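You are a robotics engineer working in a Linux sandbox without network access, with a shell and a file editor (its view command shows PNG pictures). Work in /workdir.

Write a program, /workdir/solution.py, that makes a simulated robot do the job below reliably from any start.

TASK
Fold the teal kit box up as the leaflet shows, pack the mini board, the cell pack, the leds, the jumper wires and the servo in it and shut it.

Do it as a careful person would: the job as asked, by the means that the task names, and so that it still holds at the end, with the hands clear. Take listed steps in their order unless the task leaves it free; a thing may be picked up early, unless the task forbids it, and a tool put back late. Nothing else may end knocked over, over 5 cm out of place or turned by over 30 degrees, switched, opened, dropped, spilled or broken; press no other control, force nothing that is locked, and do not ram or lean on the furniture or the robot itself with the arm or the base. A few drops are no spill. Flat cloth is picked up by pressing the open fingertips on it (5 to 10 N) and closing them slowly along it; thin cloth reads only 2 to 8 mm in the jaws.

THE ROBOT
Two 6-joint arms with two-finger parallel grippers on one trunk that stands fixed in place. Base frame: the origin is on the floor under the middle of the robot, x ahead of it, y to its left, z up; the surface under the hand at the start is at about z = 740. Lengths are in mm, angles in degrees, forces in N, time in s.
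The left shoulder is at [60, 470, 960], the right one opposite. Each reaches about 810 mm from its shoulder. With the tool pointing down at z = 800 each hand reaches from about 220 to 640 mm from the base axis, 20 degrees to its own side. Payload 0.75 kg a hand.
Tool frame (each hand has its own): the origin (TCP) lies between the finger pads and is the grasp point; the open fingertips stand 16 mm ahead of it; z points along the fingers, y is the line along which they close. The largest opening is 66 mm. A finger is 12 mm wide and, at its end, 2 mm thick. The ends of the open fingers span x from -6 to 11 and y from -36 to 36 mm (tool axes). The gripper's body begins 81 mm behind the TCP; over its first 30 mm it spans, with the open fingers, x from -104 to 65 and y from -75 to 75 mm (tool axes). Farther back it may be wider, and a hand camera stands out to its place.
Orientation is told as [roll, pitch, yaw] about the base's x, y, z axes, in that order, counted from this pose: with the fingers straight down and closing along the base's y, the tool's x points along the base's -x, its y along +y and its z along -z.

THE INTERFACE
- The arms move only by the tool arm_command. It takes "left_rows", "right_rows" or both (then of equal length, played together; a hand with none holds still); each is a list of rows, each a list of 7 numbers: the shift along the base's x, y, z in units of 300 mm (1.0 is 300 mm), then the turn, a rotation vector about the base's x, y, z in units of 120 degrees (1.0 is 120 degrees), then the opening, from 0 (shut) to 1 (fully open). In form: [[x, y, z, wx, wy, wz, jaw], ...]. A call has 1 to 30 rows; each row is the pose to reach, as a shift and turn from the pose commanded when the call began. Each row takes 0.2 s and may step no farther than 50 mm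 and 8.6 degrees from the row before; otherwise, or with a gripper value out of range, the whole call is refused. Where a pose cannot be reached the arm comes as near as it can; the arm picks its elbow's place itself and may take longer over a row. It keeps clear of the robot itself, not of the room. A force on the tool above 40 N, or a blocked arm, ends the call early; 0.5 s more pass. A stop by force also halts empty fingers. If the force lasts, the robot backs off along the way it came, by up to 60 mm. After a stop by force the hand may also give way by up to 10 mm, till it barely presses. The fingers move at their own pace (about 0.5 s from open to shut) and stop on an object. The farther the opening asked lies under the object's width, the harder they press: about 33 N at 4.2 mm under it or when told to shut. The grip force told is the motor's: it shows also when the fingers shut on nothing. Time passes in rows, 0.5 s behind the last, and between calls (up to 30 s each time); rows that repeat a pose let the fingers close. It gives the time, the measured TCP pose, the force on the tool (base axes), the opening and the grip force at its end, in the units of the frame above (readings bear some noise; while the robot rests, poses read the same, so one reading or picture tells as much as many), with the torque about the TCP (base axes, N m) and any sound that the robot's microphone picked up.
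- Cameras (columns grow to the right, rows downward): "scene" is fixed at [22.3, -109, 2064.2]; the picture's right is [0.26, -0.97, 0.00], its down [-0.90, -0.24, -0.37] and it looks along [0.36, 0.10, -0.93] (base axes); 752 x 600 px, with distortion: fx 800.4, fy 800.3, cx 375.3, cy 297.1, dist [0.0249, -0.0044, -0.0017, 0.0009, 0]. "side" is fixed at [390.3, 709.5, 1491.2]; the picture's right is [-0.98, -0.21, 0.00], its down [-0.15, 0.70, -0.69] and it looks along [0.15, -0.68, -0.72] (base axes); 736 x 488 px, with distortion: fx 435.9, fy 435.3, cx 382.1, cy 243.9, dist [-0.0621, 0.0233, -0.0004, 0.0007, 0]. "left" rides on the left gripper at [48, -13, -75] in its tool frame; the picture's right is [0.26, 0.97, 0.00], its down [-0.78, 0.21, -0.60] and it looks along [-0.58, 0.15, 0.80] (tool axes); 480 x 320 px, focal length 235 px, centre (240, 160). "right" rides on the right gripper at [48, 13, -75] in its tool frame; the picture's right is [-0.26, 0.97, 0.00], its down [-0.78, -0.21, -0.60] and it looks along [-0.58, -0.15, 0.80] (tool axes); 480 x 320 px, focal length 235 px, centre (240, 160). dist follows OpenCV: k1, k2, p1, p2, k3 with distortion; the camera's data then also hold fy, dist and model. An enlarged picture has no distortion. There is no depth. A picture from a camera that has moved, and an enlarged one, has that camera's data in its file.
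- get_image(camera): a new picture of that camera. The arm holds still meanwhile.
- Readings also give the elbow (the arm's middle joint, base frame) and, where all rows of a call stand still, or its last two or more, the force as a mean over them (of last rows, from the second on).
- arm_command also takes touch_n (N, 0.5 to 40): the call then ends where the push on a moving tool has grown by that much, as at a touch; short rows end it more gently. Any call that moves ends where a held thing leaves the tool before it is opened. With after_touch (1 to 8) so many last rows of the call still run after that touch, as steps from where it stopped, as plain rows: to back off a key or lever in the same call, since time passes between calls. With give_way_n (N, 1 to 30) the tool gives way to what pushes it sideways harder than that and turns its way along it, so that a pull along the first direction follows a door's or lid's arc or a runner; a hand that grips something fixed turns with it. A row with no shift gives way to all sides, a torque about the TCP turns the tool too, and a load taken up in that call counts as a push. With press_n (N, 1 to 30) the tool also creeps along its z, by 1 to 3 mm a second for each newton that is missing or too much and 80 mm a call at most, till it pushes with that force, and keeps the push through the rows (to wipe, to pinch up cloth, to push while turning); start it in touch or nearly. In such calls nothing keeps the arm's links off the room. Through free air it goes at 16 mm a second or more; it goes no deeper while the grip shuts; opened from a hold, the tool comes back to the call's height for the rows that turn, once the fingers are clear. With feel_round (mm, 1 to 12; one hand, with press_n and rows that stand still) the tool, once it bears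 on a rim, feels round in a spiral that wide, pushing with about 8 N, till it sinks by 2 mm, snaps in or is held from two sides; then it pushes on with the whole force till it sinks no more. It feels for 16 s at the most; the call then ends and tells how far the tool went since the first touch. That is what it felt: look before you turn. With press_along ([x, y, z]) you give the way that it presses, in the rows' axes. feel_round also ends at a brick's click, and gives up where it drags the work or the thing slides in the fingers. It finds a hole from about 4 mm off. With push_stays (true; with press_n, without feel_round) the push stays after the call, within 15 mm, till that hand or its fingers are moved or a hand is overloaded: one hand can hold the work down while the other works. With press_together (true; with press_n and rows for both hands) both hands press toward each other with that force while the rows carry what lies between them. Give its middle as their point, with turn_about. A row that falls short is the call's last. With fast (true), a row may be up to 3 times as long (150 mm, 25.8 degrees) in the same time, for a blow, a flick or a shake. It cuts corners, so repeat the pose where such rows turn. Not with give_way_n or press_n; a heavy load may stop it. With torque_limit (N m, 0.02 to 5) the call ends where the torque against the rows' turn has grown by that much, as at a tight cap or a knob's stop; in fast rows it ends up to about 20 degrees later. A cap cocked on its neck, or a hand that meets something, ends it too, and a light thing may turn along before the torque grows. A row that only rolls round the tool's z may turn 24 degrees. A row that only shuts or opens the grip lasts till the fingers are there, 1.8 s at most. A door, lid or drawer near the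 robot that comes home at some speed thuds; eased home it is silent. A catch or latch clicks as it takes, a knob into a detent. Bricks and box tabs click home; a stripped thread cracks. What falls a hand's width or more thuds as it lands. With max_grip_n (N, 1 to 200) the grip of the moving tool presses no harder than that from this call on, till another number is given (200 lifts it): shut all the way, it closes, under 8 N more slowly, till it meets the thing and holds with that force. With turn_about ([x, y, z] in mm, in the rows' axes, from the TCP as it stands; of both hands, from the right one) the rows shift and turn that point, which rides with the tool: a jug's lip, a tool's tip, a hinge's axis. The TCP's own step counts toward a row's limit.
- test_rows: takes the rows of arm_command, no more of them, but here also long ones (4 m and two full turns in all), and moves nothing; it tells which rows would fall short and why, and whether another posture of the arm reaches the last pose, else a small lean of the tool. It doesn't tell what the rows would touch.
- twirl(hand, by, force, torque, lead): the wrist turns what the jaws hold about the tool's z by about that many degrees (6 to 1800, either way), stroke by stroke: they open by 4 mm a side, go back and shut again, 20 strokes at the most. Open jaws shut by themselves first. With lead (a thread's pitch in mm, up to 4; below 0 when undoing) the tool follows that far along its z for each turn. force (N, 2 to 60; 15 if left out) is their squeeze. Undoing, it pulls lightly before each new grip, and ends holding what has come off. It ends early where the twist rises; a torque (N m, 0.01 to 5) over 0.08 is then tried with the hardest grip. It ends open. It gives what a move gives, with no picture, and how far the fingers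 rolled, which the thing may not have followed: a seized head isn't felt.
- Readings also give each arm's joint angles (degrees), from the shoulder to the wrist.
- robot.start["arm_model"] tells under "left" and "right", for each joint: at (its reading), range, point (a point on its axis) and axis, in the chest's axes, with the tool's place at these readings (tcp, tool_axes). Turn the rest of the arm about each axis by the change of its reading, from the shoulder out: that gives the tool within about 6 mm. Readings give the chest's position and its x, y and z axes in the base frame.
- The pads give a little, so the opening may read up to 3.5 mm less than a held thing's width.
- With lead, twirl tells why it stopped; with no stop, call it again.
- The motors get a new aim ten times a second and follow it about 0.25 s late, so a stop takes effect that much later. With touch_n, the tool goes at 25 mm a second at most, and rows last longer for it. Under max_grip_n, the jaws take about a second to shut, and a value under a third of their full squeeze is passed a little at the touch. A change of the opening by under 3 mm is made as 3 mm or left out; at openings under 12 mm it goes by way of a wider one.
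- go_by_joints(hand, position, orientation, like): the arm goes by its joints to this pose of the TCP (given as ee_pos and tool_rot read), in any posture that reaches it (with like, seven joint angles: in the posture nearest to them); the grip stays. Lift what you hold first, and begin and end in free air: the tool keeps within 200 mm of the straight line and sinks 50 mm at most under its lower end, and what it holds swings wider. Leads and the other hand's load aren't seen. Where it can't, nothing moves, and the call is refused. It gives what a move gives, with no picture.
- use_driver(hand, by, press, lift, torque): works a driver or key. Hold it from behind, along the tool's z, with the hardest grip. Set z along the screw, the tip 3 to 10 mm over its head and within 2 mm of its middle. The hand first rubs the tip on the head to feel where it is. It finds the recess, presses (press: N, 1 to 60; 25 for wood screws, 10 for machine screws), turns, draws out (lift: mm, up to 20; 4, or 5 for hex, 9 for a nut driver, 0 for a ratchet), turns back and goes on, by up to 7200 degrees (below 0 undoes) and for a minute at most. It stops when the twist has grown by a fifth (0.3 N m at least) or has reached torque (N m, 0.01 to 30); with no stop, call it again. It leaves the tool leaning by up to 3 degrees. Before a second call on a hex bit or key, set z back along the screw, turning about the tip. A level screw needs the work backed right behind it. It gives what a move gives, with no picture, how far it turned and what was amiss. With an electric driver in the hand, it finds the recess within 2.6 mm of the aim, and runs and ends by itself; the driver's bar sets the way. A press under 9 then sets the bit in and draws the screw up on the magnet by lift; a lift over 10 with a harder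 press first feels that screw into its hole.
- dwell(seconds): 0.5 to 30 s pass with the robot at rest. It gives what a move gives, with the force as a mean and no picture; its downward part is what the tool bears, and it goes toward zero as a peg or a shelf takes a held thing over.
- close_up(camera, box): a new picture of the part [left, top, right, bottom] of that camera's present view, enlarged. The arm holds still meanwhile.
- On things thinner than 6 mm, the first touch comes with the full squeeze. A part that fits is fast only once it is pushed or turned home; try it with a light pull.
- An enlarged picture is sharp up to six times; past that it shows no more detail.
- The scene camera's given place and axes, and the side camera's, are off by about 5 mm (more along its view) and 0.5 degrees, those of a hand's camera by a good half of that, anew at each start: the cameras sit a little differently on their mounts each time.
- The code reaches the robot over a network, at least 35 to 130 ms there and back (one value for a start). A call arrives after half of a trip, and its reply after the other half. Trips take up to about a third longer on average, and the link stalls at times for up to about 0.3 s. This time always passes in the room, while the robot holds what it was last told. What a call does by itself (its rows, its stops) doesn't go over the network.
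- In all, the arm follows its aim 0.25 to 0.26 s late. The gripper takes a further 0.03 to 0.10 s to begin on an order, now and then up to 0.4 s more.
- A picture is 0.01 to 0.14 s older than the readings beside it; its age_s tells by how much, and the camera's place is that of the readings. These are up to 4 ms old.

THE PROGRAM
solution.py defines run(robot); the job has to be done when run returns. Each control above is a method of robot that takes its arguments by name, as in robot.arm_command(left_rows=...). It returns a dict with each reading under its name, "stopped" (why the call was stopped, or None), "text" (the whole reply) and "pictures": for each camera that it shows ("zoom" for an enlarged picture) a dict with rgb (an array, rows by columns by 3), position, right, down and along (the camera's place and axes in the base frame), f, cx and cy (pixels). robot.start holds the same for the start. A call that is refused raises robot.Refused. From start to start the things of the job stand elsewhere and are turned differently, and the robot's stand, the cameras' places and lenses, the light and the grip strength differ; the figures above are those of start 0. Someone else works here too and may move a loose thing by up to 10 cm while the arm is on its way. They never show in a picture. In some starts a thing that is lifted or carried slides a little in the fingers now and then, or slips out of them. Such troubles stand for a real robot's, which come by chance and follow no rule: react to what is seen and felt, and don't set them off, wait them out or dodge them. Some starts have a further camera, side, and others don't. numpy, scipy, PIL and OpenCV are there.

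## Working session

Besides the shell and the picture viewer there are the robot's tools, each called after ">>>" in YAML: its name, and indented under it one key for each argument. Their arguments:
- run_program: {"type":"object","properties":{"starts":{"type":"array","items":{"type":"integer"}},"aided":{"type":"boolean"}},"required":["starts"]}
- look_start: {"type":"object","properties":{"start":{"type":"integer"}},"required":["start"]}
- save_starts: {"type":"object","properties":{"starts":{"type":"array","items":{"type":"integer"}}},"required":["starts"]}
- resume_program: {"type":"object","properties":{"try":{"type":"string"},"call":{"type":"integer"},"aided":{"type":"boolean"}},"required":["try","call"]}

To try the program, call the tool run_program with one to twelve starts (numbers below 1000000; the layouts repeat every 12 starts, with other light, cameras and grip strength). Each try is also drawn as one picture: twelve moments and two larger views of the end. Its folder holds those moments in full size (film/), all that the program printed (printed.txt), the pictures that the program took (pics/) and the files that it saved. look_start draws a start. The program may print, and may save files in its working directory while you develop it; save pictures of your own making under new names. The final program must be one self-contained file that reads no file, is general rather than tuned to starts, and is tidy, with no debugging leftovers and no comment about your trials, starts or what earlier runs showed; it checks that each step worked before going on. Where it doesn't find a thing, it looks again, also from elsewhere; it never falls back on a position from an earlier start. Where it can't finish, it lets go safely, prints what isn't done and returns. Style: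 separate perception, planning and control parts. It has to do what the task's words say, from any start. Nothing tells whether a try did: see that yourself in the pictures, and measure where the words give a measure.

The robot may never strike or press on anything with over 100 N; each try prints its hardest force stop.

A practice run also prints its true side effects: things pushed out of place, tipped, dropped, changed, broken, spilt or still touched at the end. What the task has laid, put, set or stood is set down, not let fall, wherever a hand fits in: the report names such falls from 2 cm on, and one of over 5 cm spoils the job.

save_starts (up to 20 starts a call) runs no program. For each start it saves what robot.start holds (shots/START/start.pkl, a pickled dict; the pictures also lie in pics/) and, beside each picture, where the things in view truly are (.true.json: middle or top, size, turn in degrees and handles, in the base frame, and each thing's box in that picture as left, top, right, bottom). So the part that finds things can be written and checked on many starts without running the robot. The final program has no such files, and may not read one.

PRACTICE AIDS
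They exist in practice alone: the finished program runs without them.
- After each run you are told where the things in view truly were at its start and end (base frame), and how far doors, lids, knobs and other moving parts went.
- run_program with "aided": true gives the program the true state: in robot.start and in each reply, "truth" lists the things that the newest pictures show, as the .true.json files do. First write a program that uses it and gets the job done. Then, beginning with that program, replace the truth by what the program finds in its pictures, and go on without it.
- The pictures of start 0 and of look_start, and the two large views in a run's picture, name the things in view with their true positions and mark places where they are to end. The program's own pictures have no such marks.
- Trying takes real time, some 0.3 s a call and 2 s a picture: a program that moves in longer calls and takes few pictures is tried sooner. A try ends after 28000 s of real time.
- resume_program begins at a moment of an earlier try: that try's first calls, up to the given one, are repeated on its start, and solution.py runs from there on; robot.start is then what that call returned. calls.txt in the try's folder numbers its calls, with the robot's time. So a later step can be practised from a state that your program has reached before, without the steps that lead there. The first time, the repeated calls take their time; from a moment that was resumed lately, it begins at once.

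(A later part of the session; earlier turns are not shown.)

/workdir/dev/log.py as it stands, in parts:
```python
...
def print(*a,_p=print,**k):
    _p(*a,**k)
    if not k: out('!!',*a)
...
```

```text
truly, at the start (base frame, mm): teal kit box middle [412.0, 95.0, 741.0], turned -18.0 degrees; mini board middle [283.0, -230.0, 748.0], turned 164.0 degrees; teal kit box inside top [413.0, 96.0, 743.0], turned -18.0 degrees; cell pack middle [422.0, -317.0, 748.0], turned 13.0 degrees; leds middle [617.0, -209.0, 748.0], turned -172.0 degrees; jumper wires middle [460.0, -176.0, 748.0], turned -87.0 degrees; servo middle [513.0, -286.0, 749.0], turned 89.0 degrees; teal kit box front wall middle [378.0, -11.0, 741.0], turned to -0.0 degrees (shut 90.0, open 0.0); teal kit box wall top middle [368.0, -41.0, 741.0], turned to -0.0 degrees (shut 90.0, open 0.0); teal kit box left front ear middle [264.0, 30.0, 741.0], turned to -0.0 degrees (shut 90.0, open 0.0); teal kit box inner wall middle [358.0, -72.0, 741.0], turned to -0.0 degrees (shut 90.0, open 0.0); teal kit box left side middle [297.0, 132.0, 741.0], turned to 0.0 degrees (shut 90.0, open 0.0); teal kit box right front ear middle [493.0, -45.0, 741.0], turned to -0.0 degrees (shut 90.0, open 0.0); teal kit box right side middle [527.0, 57.0, 741.0], turned to -0.0 degrees (shut 90.0, open 0.0); teal kit box back wall middle [446.0, 200.0, 741.0], turned to -0.0 degrees (shut 90.0, open 0.0); teal kit box left back ear middle [331.0, 235.0, 741.0], turned to 0.0 degrees (shut 90.0, open 0.0)
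truly, at the end (base frame, mm): teal kit box middle [403.0, -135.0, 741.0], turned 0.0 degrees; mini board middle [365.0, -105.0, 751.0], turned -89.0 degrees; teal kit box inside top [403.0, -133.0, 743.0], turned 0.0 degrees; cell pack middle [450.0, -165.0, 751.0], turned 91.0 degrees; leds middle [406.0, -171.0, 751.0], turned -89.0 degrees; jumper wires middle [415.0, -103.0, 751.0], turned -89.0 degrees; servo middle [358.0, -173.0, 752.0], turned 89.0 degrees; green keycap middle [295.0, 542.0, 746.0], turned -88.0 degrees; white keycap middle [347.0, 543.0, 746.0], turned -96.0 degrees; purple keycap middle [295.0, 492.0, 746.0], turned -92.0 degrees; blue keycap middle [347.0, 493.0, 746.0], turned -94.0 degrees; pink keycap middle [399.0, 542.0, 746.0], turned -89.0 degrees; orange keycap middle [295.0, 443.0, 746.0], turned -87.0 degrees; yellow keycap middle [399.0, 493.0, 746.0], turned -83.0 degrees; red keycap middle [347.0, 443.0, 746.0], turned -90.0 degrees; keypad case middle [395.0, 663.0, 757.0], turned -90.0 degrees
truly, parts that move: teal kit box front wall turns from 90 (shut) to 0 (open) degrees: -0 at the start, -0 to 90.4 on the way, 89.5 at the end; teal kit box wall top turns from 90 (shut) to 0 (open) degrees: -0 at the start, -0.2 to 98.2 on the way, 88.4 at the end; teal kit box left front ear turns from 90 (shut) to 0 (open) degrees: -0 at the start, -78.2 to 164.9 on the way, 89.6 at the end; teal kit box inner wall turns from 90 (shut) to 0 (open) degrees: -0 at the start, -0.9 to 107.6 on the way, 90.9 at the end; teal kit box left side turns from 90 (shut) to 0 (open) degrees: 0 at the start, 0 to 161.5 on the way, 89.6 at the end; teal kit box right front ear turns from 90 (shut) to 0 (open) degrees: -0 at the start, -78.9 to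 166.8 on the way, 89.6 at the end; teal kit box right side turns from 90 (shut) to 0 (open) degrees: -0 at the start, -0 to 161.7 on the way, 89.6 at the end; teal kit box back wall turns from 90 (shut) to 0 (open) degrees: -0 at the start, -0.1 to 90.4 on the way, 87.9 at the end
The kit box is folded, packed and shut.

start 1019: the program ran to its end; ended at 1003 s after 645 calls; force stops 0; side effects: none; picture: runs/092_start1019/film.png
truly, at the start (base frame, mm): teal kit box middle [472.0, 147.0, 741.0], turned -18.0 degrees; mini board middle [519.0, -233.0, 748.0], turned 2.0 degrees; teal kit box inside top [473.0, 148.0, 743.0], turned -18.0 degrees; cell pack middle [499.0, -135.0, 748.0], turned 92.0 degrees; leds middle [392.0, -205.0, 748.0], turned 14.0 degrees; jumper wires middle [671.0, -125.0, 748.0], turned 53.0 degrees; servo middle [617.0, -213.0, 749.0], turned 166.0 degrees; teal kit box left front ear middle [324.0, 83.0, 741.0], turned to -0.0 degrees (shut 90.0, open 0.0); teal kit box left side middle [358.0, 185.0, 741.0], turned to 0.0 degrees (shut 90.0, open 0.0); teal kit box inner wall middle [417.0, -19.0, 741.0], turned to -0.0 degrees (shut 90.0, open 0.0); teal kit box wall top middle [427.0, 11.0, 741.0], turned to -0.0 degrees (shut 90.0, open 0.0); teal kit box front wall middle [437.0, 42.0, 741.0], turned to -0.0 degrees (shut 90.0, open 0.0); teal kit box left back ear middle [392.0, 287.0, 741.0], turned to 0.0 degrees (shut 90.0, open 0.0); teal kit box right front ear middle [553.0, 7.0, 741.0], turned to -0.0 degrees (shut 90.0, open 0.0); teal kit box back wall middle [508.0, 252.0, 741.0], turned to -0.0 degrees (shut 90.0, open 0.0)
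truly, at the end (base frame, mm): teal kit box middle [400.0, -129.0, 741.0], turned 1.0 degrees; mini board middle [365.0, -95.0, 751.0], turned 92.0 degrees; teal kit box inside top [400.0, -127.0, 743.0], turned 1.0 degrees; cell pack middle [450.0, -156.0, 751.0], turned -89.0 degrees; leds middle [409.0, -163.0, 751.0], turned -91.0 degrees; jumper wires middle [415.0, -95.0, 751.0], turned 92.0 degrees; servo middle [362.0, -164.0, 752.0], turned 92.0 degrees; purple keycap middle [395.0, 542.0, 746.0], turned -92.0 degrees; green keycap middle [395.0, 592.0, 746.0], turned -88.0 degrees; orange keycap middle [395.0, 492.0, 746.0], turned -87.0 degrees; blue keycap middle [447.0, 542.0, 746.0], turned -94.0 degrees; white keycap middle [447.0, 592.0, 746.0], turned -96.0 degrees; red keycap middle [447.0, 492.0, 746.0], turned -90.0 degrees; yellow keycap middle [499.0, 542.0, 746.0], turned -83.0 degrees; pink keycap middle [499.0, 592.0, 746.0], turned -89.0 degrees; keypad case middle [495.0, 712.0, 757.0], turned -90.0 degrees
truly, parts that move: teal kit box left front ear turns from 90 (shut) to 0 (open) degrees: -0 at the start, -77.9 to 166.5 on the way, 89.6 at the end; teal kit box left side turns from 90 (shut) to 0 (open) degrees: 0 at the start, 0 to 161.6 on the way, 89.6 at the end; teal kit box inner wall turns from 90 (shut) to 0 (open) degrees: -0 at the start, -0.1 to 108.9 on the way, 90.1 at the end; teal kit box wall top turns from 90 (shut) to 0 (open) degrees: -0 at the start, -0.1 to 98 on the way, 89.2 at the end; teal kit box front wall turns from 90 (shut) to 0 (open) degrees: -0 at the start, -0 to 90.4 on the way, 89.5 at the end; teal kit box left back ear turns from 90 (shut) to 0 (open) degrees: 0 at the start, -78.7 to 165.5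 on the way, 89.5 at the end; teal kit box right front ear turns from 90 (shut) to 0 (open) degrees: -0 at the start, -78.9 to 166.6 on the way, 89.6 at the end; teal kit box back wall turns from 90 (shut) to 0 (open) degrees: -0 at the start, -0.1 to 90.4 on the way, 88 at the end
put the cell pack aside: the cell pack is not in the fingers
The kit box is folded, packed and shut.

start 1020: the program ran to its end; ended at 908 s after 596 calls; force stops 0; side effects: none; picture: runs/092_start1020/film.png
truly, at the start (base frame, mm): teal kit box middle [443.0, 68.0, 741.0], turned 9.0 degrees; mini board middle [384.0, -216.0, 748.0], turned -107.0 degrees; teal kit box inside top [443.0, 70.0, 743.0], turned 9.0 degrees; cell pack middle [647.0, -316.0, 748.0], turned -90.0 degrees; leds middle [450.0, -325.0, 748.0], turned -126.0 degrees; jumper wires middle [676.0, -205.0, 748.0], turned 17.0 degrees; servo middle [485.0, -204.0, 749.0], turned 90.0 degrees; teal kit box left side middle [324.0, 50.0, 741.0], turned to 0.0 degrees (shut 90.0, open 0.0); teal kit box left front ear middle [340.0, -56.0, 741.0], turned to -0.0 degrees (shut 90.0, open 0.0); teal kit box left back ear middle [308.0, 156.0, 741.0], turned to 0.0 degrees (shut 90.0, open 0.0); teal kit box front wall middle [460.0, -41.0, 741.0], turned to -0.0 degrees (shut 90.0, open 0.0); teal kit box back wall middle [426.0, 178.0, 741.0], turned to -0.0 degrees (shut 90.0, open 0.0); teal kit box wall top middle [465.0, -73.0, 741.0], turned to -0.0 degrees (shut 90.0, open 0.0); teal kit box inner wall middle [470.0, -105.0, 741.0], turned to -0.0 degrees (shut 90.0, open 0.0); teal kit box left lid wing middle [302.0, 269.0, 741.0], turned to 0.0 degrees (shut 90.0, open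 0.0); teal kit box right side middle [562.0, 87.0, 741.0], turned to -0.0 degrees (shut 90.0, open 0.0)
truly, at the end (base frame, mm): teal kit box middle [408.0, -131.0, 741.0], turned 0.0 degrees; mini board middle [365.0, -98.0, 751.0], turned 87.0 degrees; teal kit box inside top [408.0, -129.0, 743.0], turned 0.0 degrees; cell pack middle [451.0, -151.0, 751.0], turned -90.0 degrees; leds middle [413.0, -166.0, 751.0], turned -89.0 degrees; jumper wires middle [416.0, -100.0, 751.0], turned 89.0 degrees; servo middle [363.0, -166.0, 752.0], turned 89.0 degrees; green keycap middle [395.0, 542.0, 746.0], turned -88.0 degrees; purple keycap middle [395.0, 492.0, 746.0], turned -92.0 degrees; orange keycap middle [395.0, 443.0, 746.0], turned -87.0 degrees; white keycap middle [447.0, 543.0, 746.0], turned -96.0 degrees; blue keycap middle [447.0, 493.0, 746.0], turned -94.0 degrees; red keycap middle [447.0, 443.0, 746.0], turned -90.0 degrees; pink keycap middle [499.0, 542.0, 746.0], turned -89.0 degrees; yellow keycap middle [499.0, 493.0, 746.0], turned -83.0 degrees; keypad case middle [495.0, 663.0, 757.0], turned -90.0 degrees
truly, parts that move: teal kit box left side turns from 90 (shut) to 0 (open) degrees: 0 at the start, 0 to 161.9 on the way, 89.7 at the end; teal kit box left front ear turns from 90 (shut) to 0 (open) degrees: -0 at the start, -78.8 to 165.9 on the way, 89.6 at the end; teal kit box left back ear turns from 90 (shut) to 0 (open) degrees: 0 at the start, -78.9 to 172 on the way, 89.5 at the end; teal kit box front wall turns from 90 (shut) to 0 (open) degrees: -0 at the start, -0 to 90.4 on the way, 89.5 at the end; teal kit box back wall turns from 90 (shut) to 0 (open) degrees: -0 at the start, -0.1 to 90.4 on the way, 87.9 at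 the end; teal kit box wall top turns from 90 (shut) to 0 (open) degrees: -0 at the start, -0.1 to 98.3 on the way, 89.8 at the end; teal kit box inner wall turns from 90 (shut) to 0 (open) degrees: -0 at the start, -1 to 109.5 on the way, 89.5 at the end; teal kit box left lid wing turns from 90 (shut) to 0 (open) degrees: 0 at the start, -0.1 to 172 on the way, 88.7 at the end
The kit box is folded, packed and shut.

start 1021: the program ran to its end; ended at 958 s after 632 calls; force stops 0; side effects: none; picture: runs/092_start1021/film.png
truly, at the start (base frame, mm): teal kit box middle [393.0, 57.0, 741.0], turned 0.0 degrees; mini board middle [374.0, -249.0, 748.0], turned 89.0 degrees; teal kit box inside top [393.0, 58.0, 743.0], turned 0.0 degrees; cell pack middle [541.0, -192.0, 748.0], turned -86.0 degrees; leds middle [306.0, -263.0, 748.0], turned -120.0 degrees; jumper wires middle [489.0, -269.0, 748.0], turned -23.0 degrees; servo middle [565.0, -290.0, 749.0], turned 101.0 degrees; teal kit box left front ear middle [271.0, -50.0, 741.0], turned to -0.0 degrees (shut 90.0, open 0.0); teal kit box left side middle [272.0, 58.0, 741.0], turned to 0.0 degrees (shut 90.0, open 0.0); teal kit box front wall middle [392.0, -54.0, 741.0], turned to -0.0 degrees (shut 90.0, open 0.0); teal kit box wall top middle [392.0, -87.0, 741.0], turned to -0.0 degrees (shut 90.0, open 0.0); teal kit box inner wall middle [391.0, -118.0, 741.0], turned to -0.0 degrees (shut 90.0, open 0.0); teal kit box left back ear middle [273.0, 165.0, 741.0], turned to 0.0 degrees (shut 90.0, open 0.0); teal kit box back wall middle [394.0, 167.0, 741.0], turned to -0.0 degrees (shut 90.0, open 0.0); teal kit box right front ear middle [512.0, -52.0, 741.0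], turned to -0.0 degrees (shut 90.0, open 0.0); teal kit box right side middle [513.0, 56.0, 741.0], turned to -0.0 degrees (shut 90.0, open 0.0)
truly, at the end (base frame, mm): teal kit box middle [406.0, -130.0, 741.0], turned 0.0 degrees; mini board middle [369.0, -95.0, 751.0], turned 90.0 degrees; teal kit box inside top [406.0, -128.0, 743.0], turned 0.0 degrees; cell pack middle [452.0, -164.0, 751.0], turned 89.0 degrees; leds middle [406.0, -163.0, 751.0], turned -92.0 degrees; jumper wires middle [419.0, -96.0, 751.0], turned -90.0 degrees; servo middle [363.0, -167.0, 752.0], turned 90.0 degrees; green keycap middle [295.0, 542.0, 746.0], turned -88.0 degrees; white keycap middle [347.0, 542.0, 746.0], turned -96.0 degrees; purple keycap middle [295.0, 492.0, 746.0], turned -92.0 degrees; blue keycap middle [347.0, 492.0, 746.0], turned -94.0 degrees; pink keycap middle [399.0, 542.0, 746.0], turned -89.0 degrees; orange keycap middle [295.0, 442.0, 746.0], turned -87.0 degrees; yellow keycap middle [399.0, 492.0, 746.0], turned -83.0 degrees; red keycap middle [347.0, 442.0, 746.0], turned -90.0 degrees; keypad case middle [395.0, 662.0, 757.0], turned -90.0 degrees
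truly, parts that move: teal kit box left front ear turns from 90 (shut) to 0 (open) degrees: -0 at the start, -78.8 to 168.3 on the way, 89.6 at the end; teal kit box left side turns from 90 (shut) to 0 (open) degrees: 0 at the start, 0 to 161.8 on the way, 89.7 at the end; teal kit box front wall turns from 90 (shut) to 0 (open) degrees: -0 at the start, -0 to 90.4 on the way, 89.5 at the end; teal kit box wall top turns from 90 (shut) to 0 (open) degrees: -0 at the start, -0.2 to 98.1 on the way, 89.1 at the end; teal kit box inner wall turns from 90 (shut) to 0 (open) degrees: -0 at the start, -0 to 110.4 on the way, 90.2 at the end; teal kit box left back ear turns from 90 (shut) to 0 (open) degrees: 0 at the start, -78.9 to 166.2 on the way, 89.5 at the end; teal kit box back wall turns from 90 (shut) to 0 (open) degrees: -0 at the start, -0.2 to 90.4 on the way, 87.9 at the end; teal kit box right front ear turns from 90 (shut) to 0 (open) degrees: -0 at the start, -78.9 to 166 on the way, 89.6 at the end
The kit box is folded, packed and shut.

start 1022: the program ran to its end; ended at 961 s after 619 calls; force stops 0; side effects: none; picture: runs/092_start1022/film.png
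truly, at the start (base frame, mm): teal kit box middle [349.0, 37.0, 741.0], turned -27.0 degrees; mini board middle [294.0, -330.0, 748.0], turned -123.0 degrees; teal kit box inside top [349.0, 39.0, 743.0], turned -27.0 degrees; cell pack middle [311.0, -251.0, 748.0], turned 6.0 degrees; leds middle [389.0, -262.0, 748.0], turned -54.0 degrees; jumper wires middle [439.0, -334.0, 748.0], turned 14.0 degrees; servo middle [602.0, -218.0, 749.0], turned -34.0 degrees; teal kit box front wall middle [299.0, -62.0, 741.0], turned to -0.0 degrees (shut 90.0, open 0.0); teal kit box left front ear middle [193.0, -5.0, 741.0], turned to -0.0 degrees (shut 90.0, open 0.0); teal kit box wall top middle [284.0, -91.0, 741.0], turned to -0.0 degrees (shut 90.0, open 0.0); teal kit box left side middle [241.0, 91.0, 741.0], turned to 0.0 degrees (shut 90.0, open 0.0); teal kit box inner wall middle [270.0, -119.0, 741.0], turned to -0.0 degrees (shut 90.0, open 0.0); teal kit box right front ear middle [408.0, -113.0, 741.0], turned to -0.0 degrees (shut 90.0, open 0.0); teal kit box right side middle [456.0, -17.0, 741.0], turned to -0.0 degrees (shut 90.0, open 0.0); teal kit box back wall middle [398.0, 136.0, 741.0], turned to -0.0 degrees (shut 90.0, open 0.0); teal kit box left back ear middle [289.0, 187.0, 741.0], turned to 0.0 degrees (shut 90.0, open 0.0)
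truly, at the end (base frame, mm): teal kit box middle [402.0, -130.0, 741.0], turned 0.0 degrees; mini board middle [364.0, -98.0, 751.0], turned -89.0 degrees; teal kit box inside top [402.0, -129.0, 743.0], turned 0.0 degrees; cell pack middle [450.0, -158.0, 751.0], turned 90.0 degrees; leds middle [408.0, -167.0, 751.0], turned -90.0 degrees; jumper wires middle [412.0, -98.0, 751.0], turned 91.0 degrees; servo middle [363.0, -163.0, 752.0], turned -90.0 degrees; green keycap middle [295.0, 542.0, 746.0], turned -88.0 degrees; white keycap middle [347.0, 542.0, 746.0], turned -96.0 degrees; purple keycap middle [295.0, 492.0, 746.0], turned -92.0 degrees; blue keycap middle [347.0, 492.0, 746.0], turned -94.0 degrees; pink keycap middle [399.0, 542.0, 746.0], turned -89.0 degrees; yellow keycap middle [399.0, 492.0, 746.0], turned -83.0 degrees; orange keycap middle [295.0, 442.0, 746.0], turned -87.0 degrees; red keycap middle [347.0, 442.0, 746.0], turned -90.0 degrees; keypad case middle [395.0, 662.0, 757.0], turned -90.0 degrees
truly, parts that move: teal kit box front wall turns from 90 (shut) to 0 (open) degrees: -0 at the start, -0.1 to 90.4 on the way, 89.5 at the end; teal kit box left front ear turns from 90 (shut) to 0 (open) degrees: -0 at the start, -78.8 to 165.9 on the way, 89.6 at the end; teal kit box wall top turns from 90 (shut) to 0 (open) degrees: -0 at the start, -0.2 to 98.3 on the way, 88.7 at the end; teal kit box left side turns from 90 (shut) to 0 (open) degrees: 0 at the start, 0 to 161.7 on the way, 89.6 at the end; teal kit box inner wall turns from 90 (shut) to 0 (open) degrees: -0 at the start, -0.9 to 109.1 on the way, 90.6 at the end; teal kit box right front ear turns from 90 (shut) to 0 (open) degrees: -0 at the start, -78.9 to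 166.8 on the way, 89.6 at the end; teal kit box right side turns from 90 (shut) to 0 (open) degrees: -0 at the start, -0 to 161.7 on the way, 89.6 at the end; teal kit box back wall turns from 90 (shut) to 0 (open) degrees: -0 at the start, -0.1 to 90.4 on the way, 87.9 at the end
The kit box is folded, packed and shut.

start 1023: the program ran to its end; ended at 958 s after 645 calls; force stops 0; side effects: none; picture: runs/092_start1023/film.png
truly, at the start (base frame, mm): teal kit box middle [418.0, -10.0, 741.0], turned 15.0 degrees; mini board middle [305.0, -261.0, 748.0], turned -114.0 degrees; teal kit box inside top [418.0, -8.0, 743.0], turned 15.0 degrees; cell pack middle [378.0, -361.0, 748.0], turned 47.0 degrees; leds middle [527.0, -285.0, 748.0], turned 68.0 degrees; jumper wires middle [276.0, -380.0, 748.0], turned -96.0 degrees; servo middle [467.0, -368.0, 749.0], turned 82.0 degrees; teal kit box left side middle [301.0, -40.0, 741.0], turned to 0.0 degrees (shut 90.0, open 0.0); teal kit box left front ear middle [329.0, -144.0, 741.0], turned to -0.0 degrees (shut 90.0, open 0.0); teal kit box left back ear middle [275.0, 64.0, 741.0], turned to 0.0 degrees (shut 90.0, open 0.0); teal kit box front wall middle [446.0, -117.0, 741.0], turned to -0.0 degrees (shut 90.0, open 0.0); teal kit box back wall middle [390.0, 97.0, 741.0], turned to -0.0 degrees (shut 90.0, open 0.0); teal kit box wall top middle [454.0, -149.0, 741.0], turned to -0.0 degrees (shut 90.0, open 0.0); teal kit box inner wall middle [462.0, -179.0, 741.0], turned to -0.0 degrees (shut 90.0, open 0.0); teal kit box left lid wing middle [257.0, 175.0, 741.0], turned to 0.0 degrees (shut 90.0, open 0.0); teal kit box lid middle [364.0, 199.0, 741.0], turned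 to 0.0 degrees (shut 90.0, open 0.0)
truly, at the end (base frame, mm): teal kit box middle [408.0, -122.0, 741.0], turned 1.0 degrees; mini board middle [368.0, -90.0, 751.0], turned -89.0 degrees; teal kit box inside top [408.0, -121.0, 743.0], turned 1.0 degrees; cell pack middle [452.0, -154.0, 751.0], turned 91.0 degrees; leds middle [406.0, -159.0, 751.0], turned 91.0 degrees; jumper wires middle [416.0, -93.0, 751.0], turned -90.0 degrees; servo middle [360.0, -162.0, 752.0], turned 90.0 degrees; keypad case middle [395.0, 563.0, 757.0], turned -90.0 degrees; green keycap middle [295.0, 442.0, 746.0], turned -88.0 degrees; white keycap middle [347.0, 443.0, 746.0], turned -96.0 degrees; pink keycap middle [399.0, 442.0, 746.0], turned -89.0 degrees; purple keycap middle [295.0, 392.0, 746.0], turned -92.0 degrees; blue keycap middle [347.0, 393.0, 746.0], turned -94.0 degrees; yellow keycap middle [399.0, 393.0, 746.0], turned -83.0 degrees; brass knob middle [465.0, 422.0, 748.0], turned -90.0 degrees; orange keycap middle [295.0, 343.0, 746.0], turned -87.0 degrees
truly, parts that move: teal kit box left side turns from 90 (shut) to 0 (open) degrees: 0 at the start, 0 to 161.9 on the way, 89.9 at the end; teal kit box left front ear turns from 90 (shut) to 0 (open) degrees: -0 at the start, -78.8 to 169.4 on the way, 89.6 at the end; teal kit box left back ear turns from 90 (shut) to 0 (open) degrees: 0 at the start, -78.8 to 169.5 on the way, 89.5 at the end; teal kit box front wall turns from 90 (shut) to 0 (open) degrees: -0 at the start, -0 to 90.4 on the way, 89.5 at the end; teal kit box back wall turns from 90 (shut) to 0 (open) degrees: -0 at the start, -0.1 to 90.4 on the way, 87.9 at the end; teal kit box wall top turns from 90 (shut) to 0 (open) degrees: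 -0 at the start, -0.2 to 97.9 on the way, 89.3 at the end; teal kit box inner wall turns from 90 (shut) to 0 (open) degrees: -0 at the start, -0 to 110.3 on the way, 90 at the end; teal kit box left lid wing turns from 90 (shut) to 0 (open) degrees: 0 at the start, 0 to 172 on the way, 88.8 at the end
pack the jumper wires: the jumper wires is not in the fingers
The kit box is folded, packed and shut.
```

```bash
cd /workdir && python3 dev/ends.py 092 4 && cmp solution.py built_092.py && echo same && ls runs/092_start1012 && cat dev/ends.py
```

```text
same
calls.txt
film
film.png
pics
printed.txt
solution.py
"""montage of the last zoom picture of each run"""
import sys,glob,cv2,numpy as np
ims=[]
for r in sorted(glob.glob(f'/workdir/runs/{sys.argv[1]}*')):
    f=sorted(glob.glob(r+'/pics/*_zoom.png'),key=lambda f:int(f.split('/')[-1].split('_')[0]))[-1]
    im=cv2.imread(f);k=min(420/im.shape[1],260/im.shape[0]);im=cv2.resize(im,None,fx=k,fy=k,interpolation=cv2.INTER_AREA)
    o=np.zeros((260,420,3),np.uint8);o[:im.shape[0],:im.shape[1]]=np.clip(im*1.4,0,255);cv2.putText(o,r[-8:],(4,16),0,.55,(255,255,255),1);ims.append(o)
c=int(sys.argv[2]) if len(sys.argv)>2 else 3
ims+=[ims[0]*0]*(-len(ims)%c)
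cv2.imwrite('/tmp/a.png',np.vstack([np.hstack(ims[i:i+c]) for i in range(0,len(ims),c)]))
```

View /tmp/a.png

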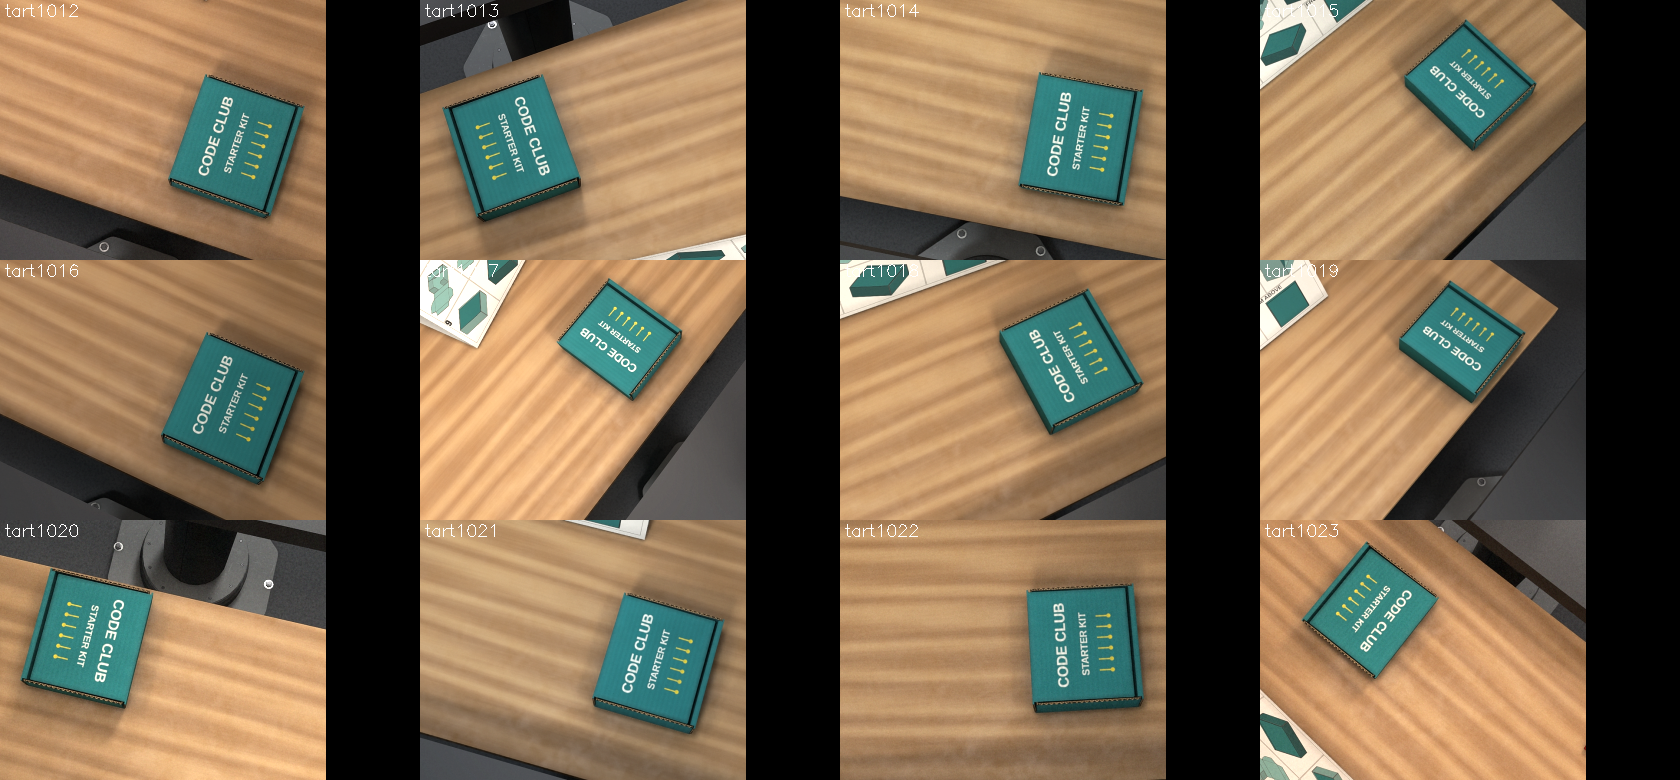

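View /workdir/runs/092_start1023/film.png

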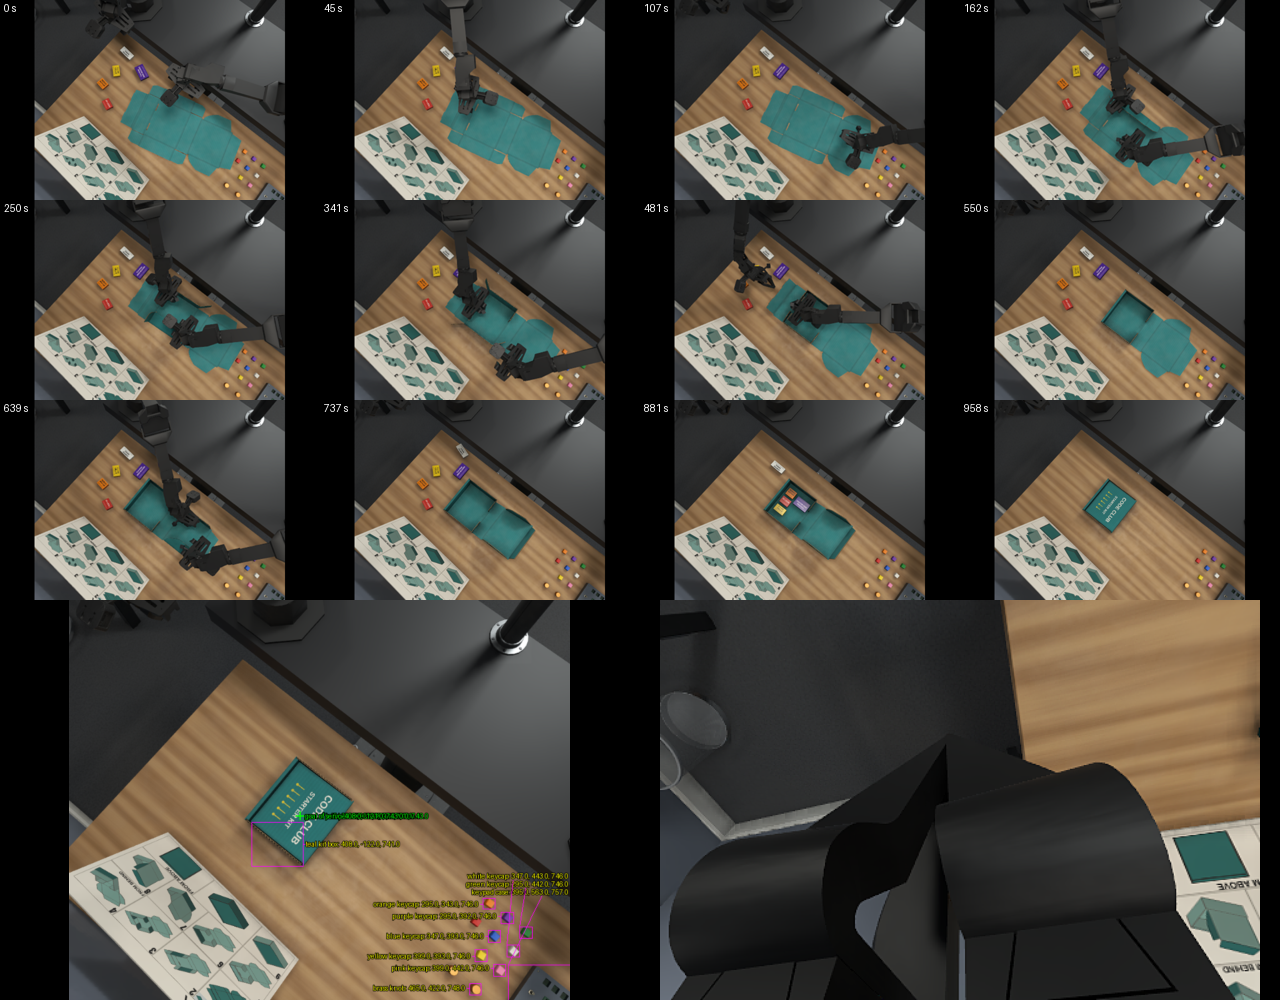

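```bash
cd /workdir && for s in 1017 1019 1023; do echo == $s; cat runs/092_start$s/printed.txt; head -3 runs/092_start$s/calls.txt | cut -c1-300; grep -n -i -E "left the tool|slip|thud|stopp" runs/092_start$s/calls.txt | cut -c1-260; done; echo; grep -c -i "thud" runs/092_start*/calls.txt
```

```text
== 1017
pack the cell pack: the cell pack is not in the fingers
The kit box is folded, packed and shut.
1 2.4 s go_by_joints
2 3.8 s go_by_joints
3 3.9 s get_image
== 1019
put the cell pack aside: the cell pack is not in the fingers
The kit box is folded, packed and shut.
1 2.5 s go_by_joints
2 4.6 s go_by_joints
3 4.7 s get_image
== 1023
pack the jumper wires: the jumper wires is not in the fingers
The kit box is folded, packed and shut.
1 2.6 s go_by_joints
2 4.2 s go_by_joints
3 4.2 s get_image

runs/092_start1012/calls.txt:0
runs/092_start1013/calls.txt:0
runs/092_start1014/calls.txt:0
runs/092_start1015/calls.txt:0
runs/092_start1016/calls.txt:0
runs/092_start1017/calls.txt:0
runs/092_start1018/calls.txt:0
runs/092_start1019/calls.txt:0
runs/092_start1020/calls.txt:0
runs/092_start1021/calls.txt:0
runs/092_start1022/calls.txt:0
runs/092_start1023/calls.txt:0
```

```bash
cd /workdir && cmp solution.py runs/092_start1023/solution.py && echo "solution.py is the tested file"; grep -n -E "open\(|truth|pickle|imwrite|np\.load|/workdir|import os|import sys" solution.py
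```

```text
solution.py is the tested file
```

```bash
cd /workdir && python3 - <<'E'
import re
for s in (1017,1019,1023):
    L=[l.split() for l in open(f'runs/092_start{s}/calls.txt')]
    import glob,os
    pics={int(os.path.basename(f).split('_')[0]):os.path.basename(f) for f in glob.glob(f'runs/092_start{s}/pics/*.png')}
    print('==',s, len(L), len(pics))
    out=[]
    for i,l in enumerate(L):
        k={'arm_command':'a','go_by_joints':'J','get_image':'G','close_up':'z'}.get(l[3],'?')
        out.append(k)
    t=''.join(out)
    for a in range(0,len(t),100): print(a+1,t[a:a+100])
    print([v for k,v in sorted(pics.items()) if 'right' in v][10:])
E
```

```text
== 1017 624 172
1 JJGzaGaGaGaGaGaGaGaGaGaGaJzazaaaaJzaGaGaGaGaGaGaGaGaGaGaJzazaaaaJzGzGzaGaaaaaaaaaaJzGzaGaaaaaaaaaaJz
101 GzazaaazaazaazazaaJaJzGzazaazaaaaaaaaaaazaaaaaaaaaaJaJzGzazaaazaazazazaaJaJzGzJazaazaaaaaaaaaJaaazaa
201 aaaaaaaaJaaJzGzazaaazaazaaazaaJaJzGzazaazaaaaaaJaaJzGzazaazaaaaaaJaaJzGzazaazaaaaaaaJaJzGzazaazaaaaa
301 aaJaJzGzazaazaaaaaaaaaaJaJzGzazaazaaaaaaaaaJaJzGzazaazaaaaaaaaaaaaaaaaaaaaaaaaaJaJzGzazaaaaaJzGzazaa
401 zaaaaaaaaaaaaaaJaaJzGzazaazaaaaaaaaaaaaaaJaaJzGzazaazaaaaaaaaaJaJzGzazaazaaaaJaaJzGzaGaaaaazaaaaaaGa
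501 JzGzaGaaaaazaaaaaaGaJzGzaGaaaaazaaaaaaGaJzGzaGaaaaaaaaJzGzaGaaaaazaaaaaaGaJzGzaGaaaaazaaaaaaGaJzGzaz
601 aazaaaaaaaaaaaaaaaaaJaJz
['085_right.png', '104_right.png', '528_right.png', '541_right.png', '548_right.png', '561_right.png', '568_right.png', '581_right.png', '588_right.png', '602_right.png', '615_right.png', '622_right.png', '635_right.png']
== 1019 645 173
1 JJGzaGaGaGaGaGaGaGaGaGaGaJzazaaaaJzaGaGaGaGaGaGaGaGaGaGaJzazaaaaJzGzGzaGaaaaaaaaaaJzGzaGaaaaaaaaJzGz
101 aGaaaaaaaaaaJzGzaGaaaaaaaaaaJzGzazaaazaazaaazaaazaaJaJzGzazaazaaaaaaaaaaaazaaaaaaaaaJaJzGzazaaazaaza
201 azazaaJaJzGzJazaazaaaaaaaaaJaaazaaaaaaaaaaJaaJzGzazaazaaaaaaJaaJzGzazaazaaaaaaJaaJzGzazaazaaaaaaaJaJ
301 zGzazaazaaaaaaaJaJzGzazaazaaaaaaaaaaJaJzGzazaazaaaaaaaaaJaJzGzazaazaaaaaaaaaaaaaaaaaaaaaaaaaJaJzGzaz
401 aaaaaJzGzazaazaaaaaaaaaaaaaaaaaJaaJzGzJazaazaaaaaaaaaaaaaaJaaJzGzJazaazaaaaaaaaaJaJzGzazaazaaaaJaaJz
501 GzaGaaaaazaaaaaaGaJzGzaGaaaaazaaaaaaGaJzGzaGaaaaazaaaaaaGaJzGzaGaaaaazaaaaaaGaJzGzJaGaaaaaaaaaaJzGza
601 GaaaaazaaaaaaGaJzGzazaazaaaaaaaaaaaaaaaaaJaJz
['084_right.png', '103_right.png', '120_right.png', '138_right.png', '546_right.png', '559_right.png', '566_right.png', '579_right.png', '586_right.png', '599_right.png', '606_right.png', '619_right.png', '627_right.png', '643_right.png', '656_right.png']
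== 1023 645 176
1 JJGzaGaGaGaGaGaGaGaGaGaGaJzazaaaaJzaGaGaGaGaGaGaGaGaGaGaJzazaaaaJzGzGzaGaaaaaaaaaaJzGzazaaazaazaaaza
101 zaaJaJzGzazaazaaaaaaaaaaazaaaaaaaaaaaJaJzGzazaaazaazaaazaaazaaJaJzGzJazaazaaaaaaaaaJaaazaaaaaaaaaaJa
201 aJzGzazaaazaazazaaJaJzGzazaazaaaaaaJaaJzGzazaazaaaaaaJaaJzGzazaazaaaaaaaJaJzGzazaazaaaaaaaJaJzGzazaa
301 zaaaaaaaaaaJaJzGzazaazaaaaaaaaaJaJzGzazaazaaaaaaaaaaaaaaaaaaaaaaaaaJaJzGzazaaaaaJzGzazaazaaaaaaaaaaa
401 aaJaaJzGzJazaazaaaaaaaaaaaaaaaaaaaaJaaJzGzJazaazaaaaaaaaaJaJzGzazaazaaaaJaaJzGzaGaaaaaaJzGzaGaaaaaza
501 aaaaaGaJzGzaGaaaaazaaaaaaGaJzGzaGaaaaaaJzGzaGaaaaazaaaaaaGaJzGzaGaaaaaaaaaaJzGzaGaaaaazaaaaaaGaJzGza
601 GaaaaazaaaaaaGaJzGzazaazaaaaaaaaaaaaaaaaaJaJz
['084_right.png', '523_right.png', '535_right.png', '548_right.png', '555_right.png', '568_right.png', '575_right.png', '587_right.png', '600_right.png', '607_right.png', '623_right.png', '636_right.png', '643_right.png', '656_right.png']
```

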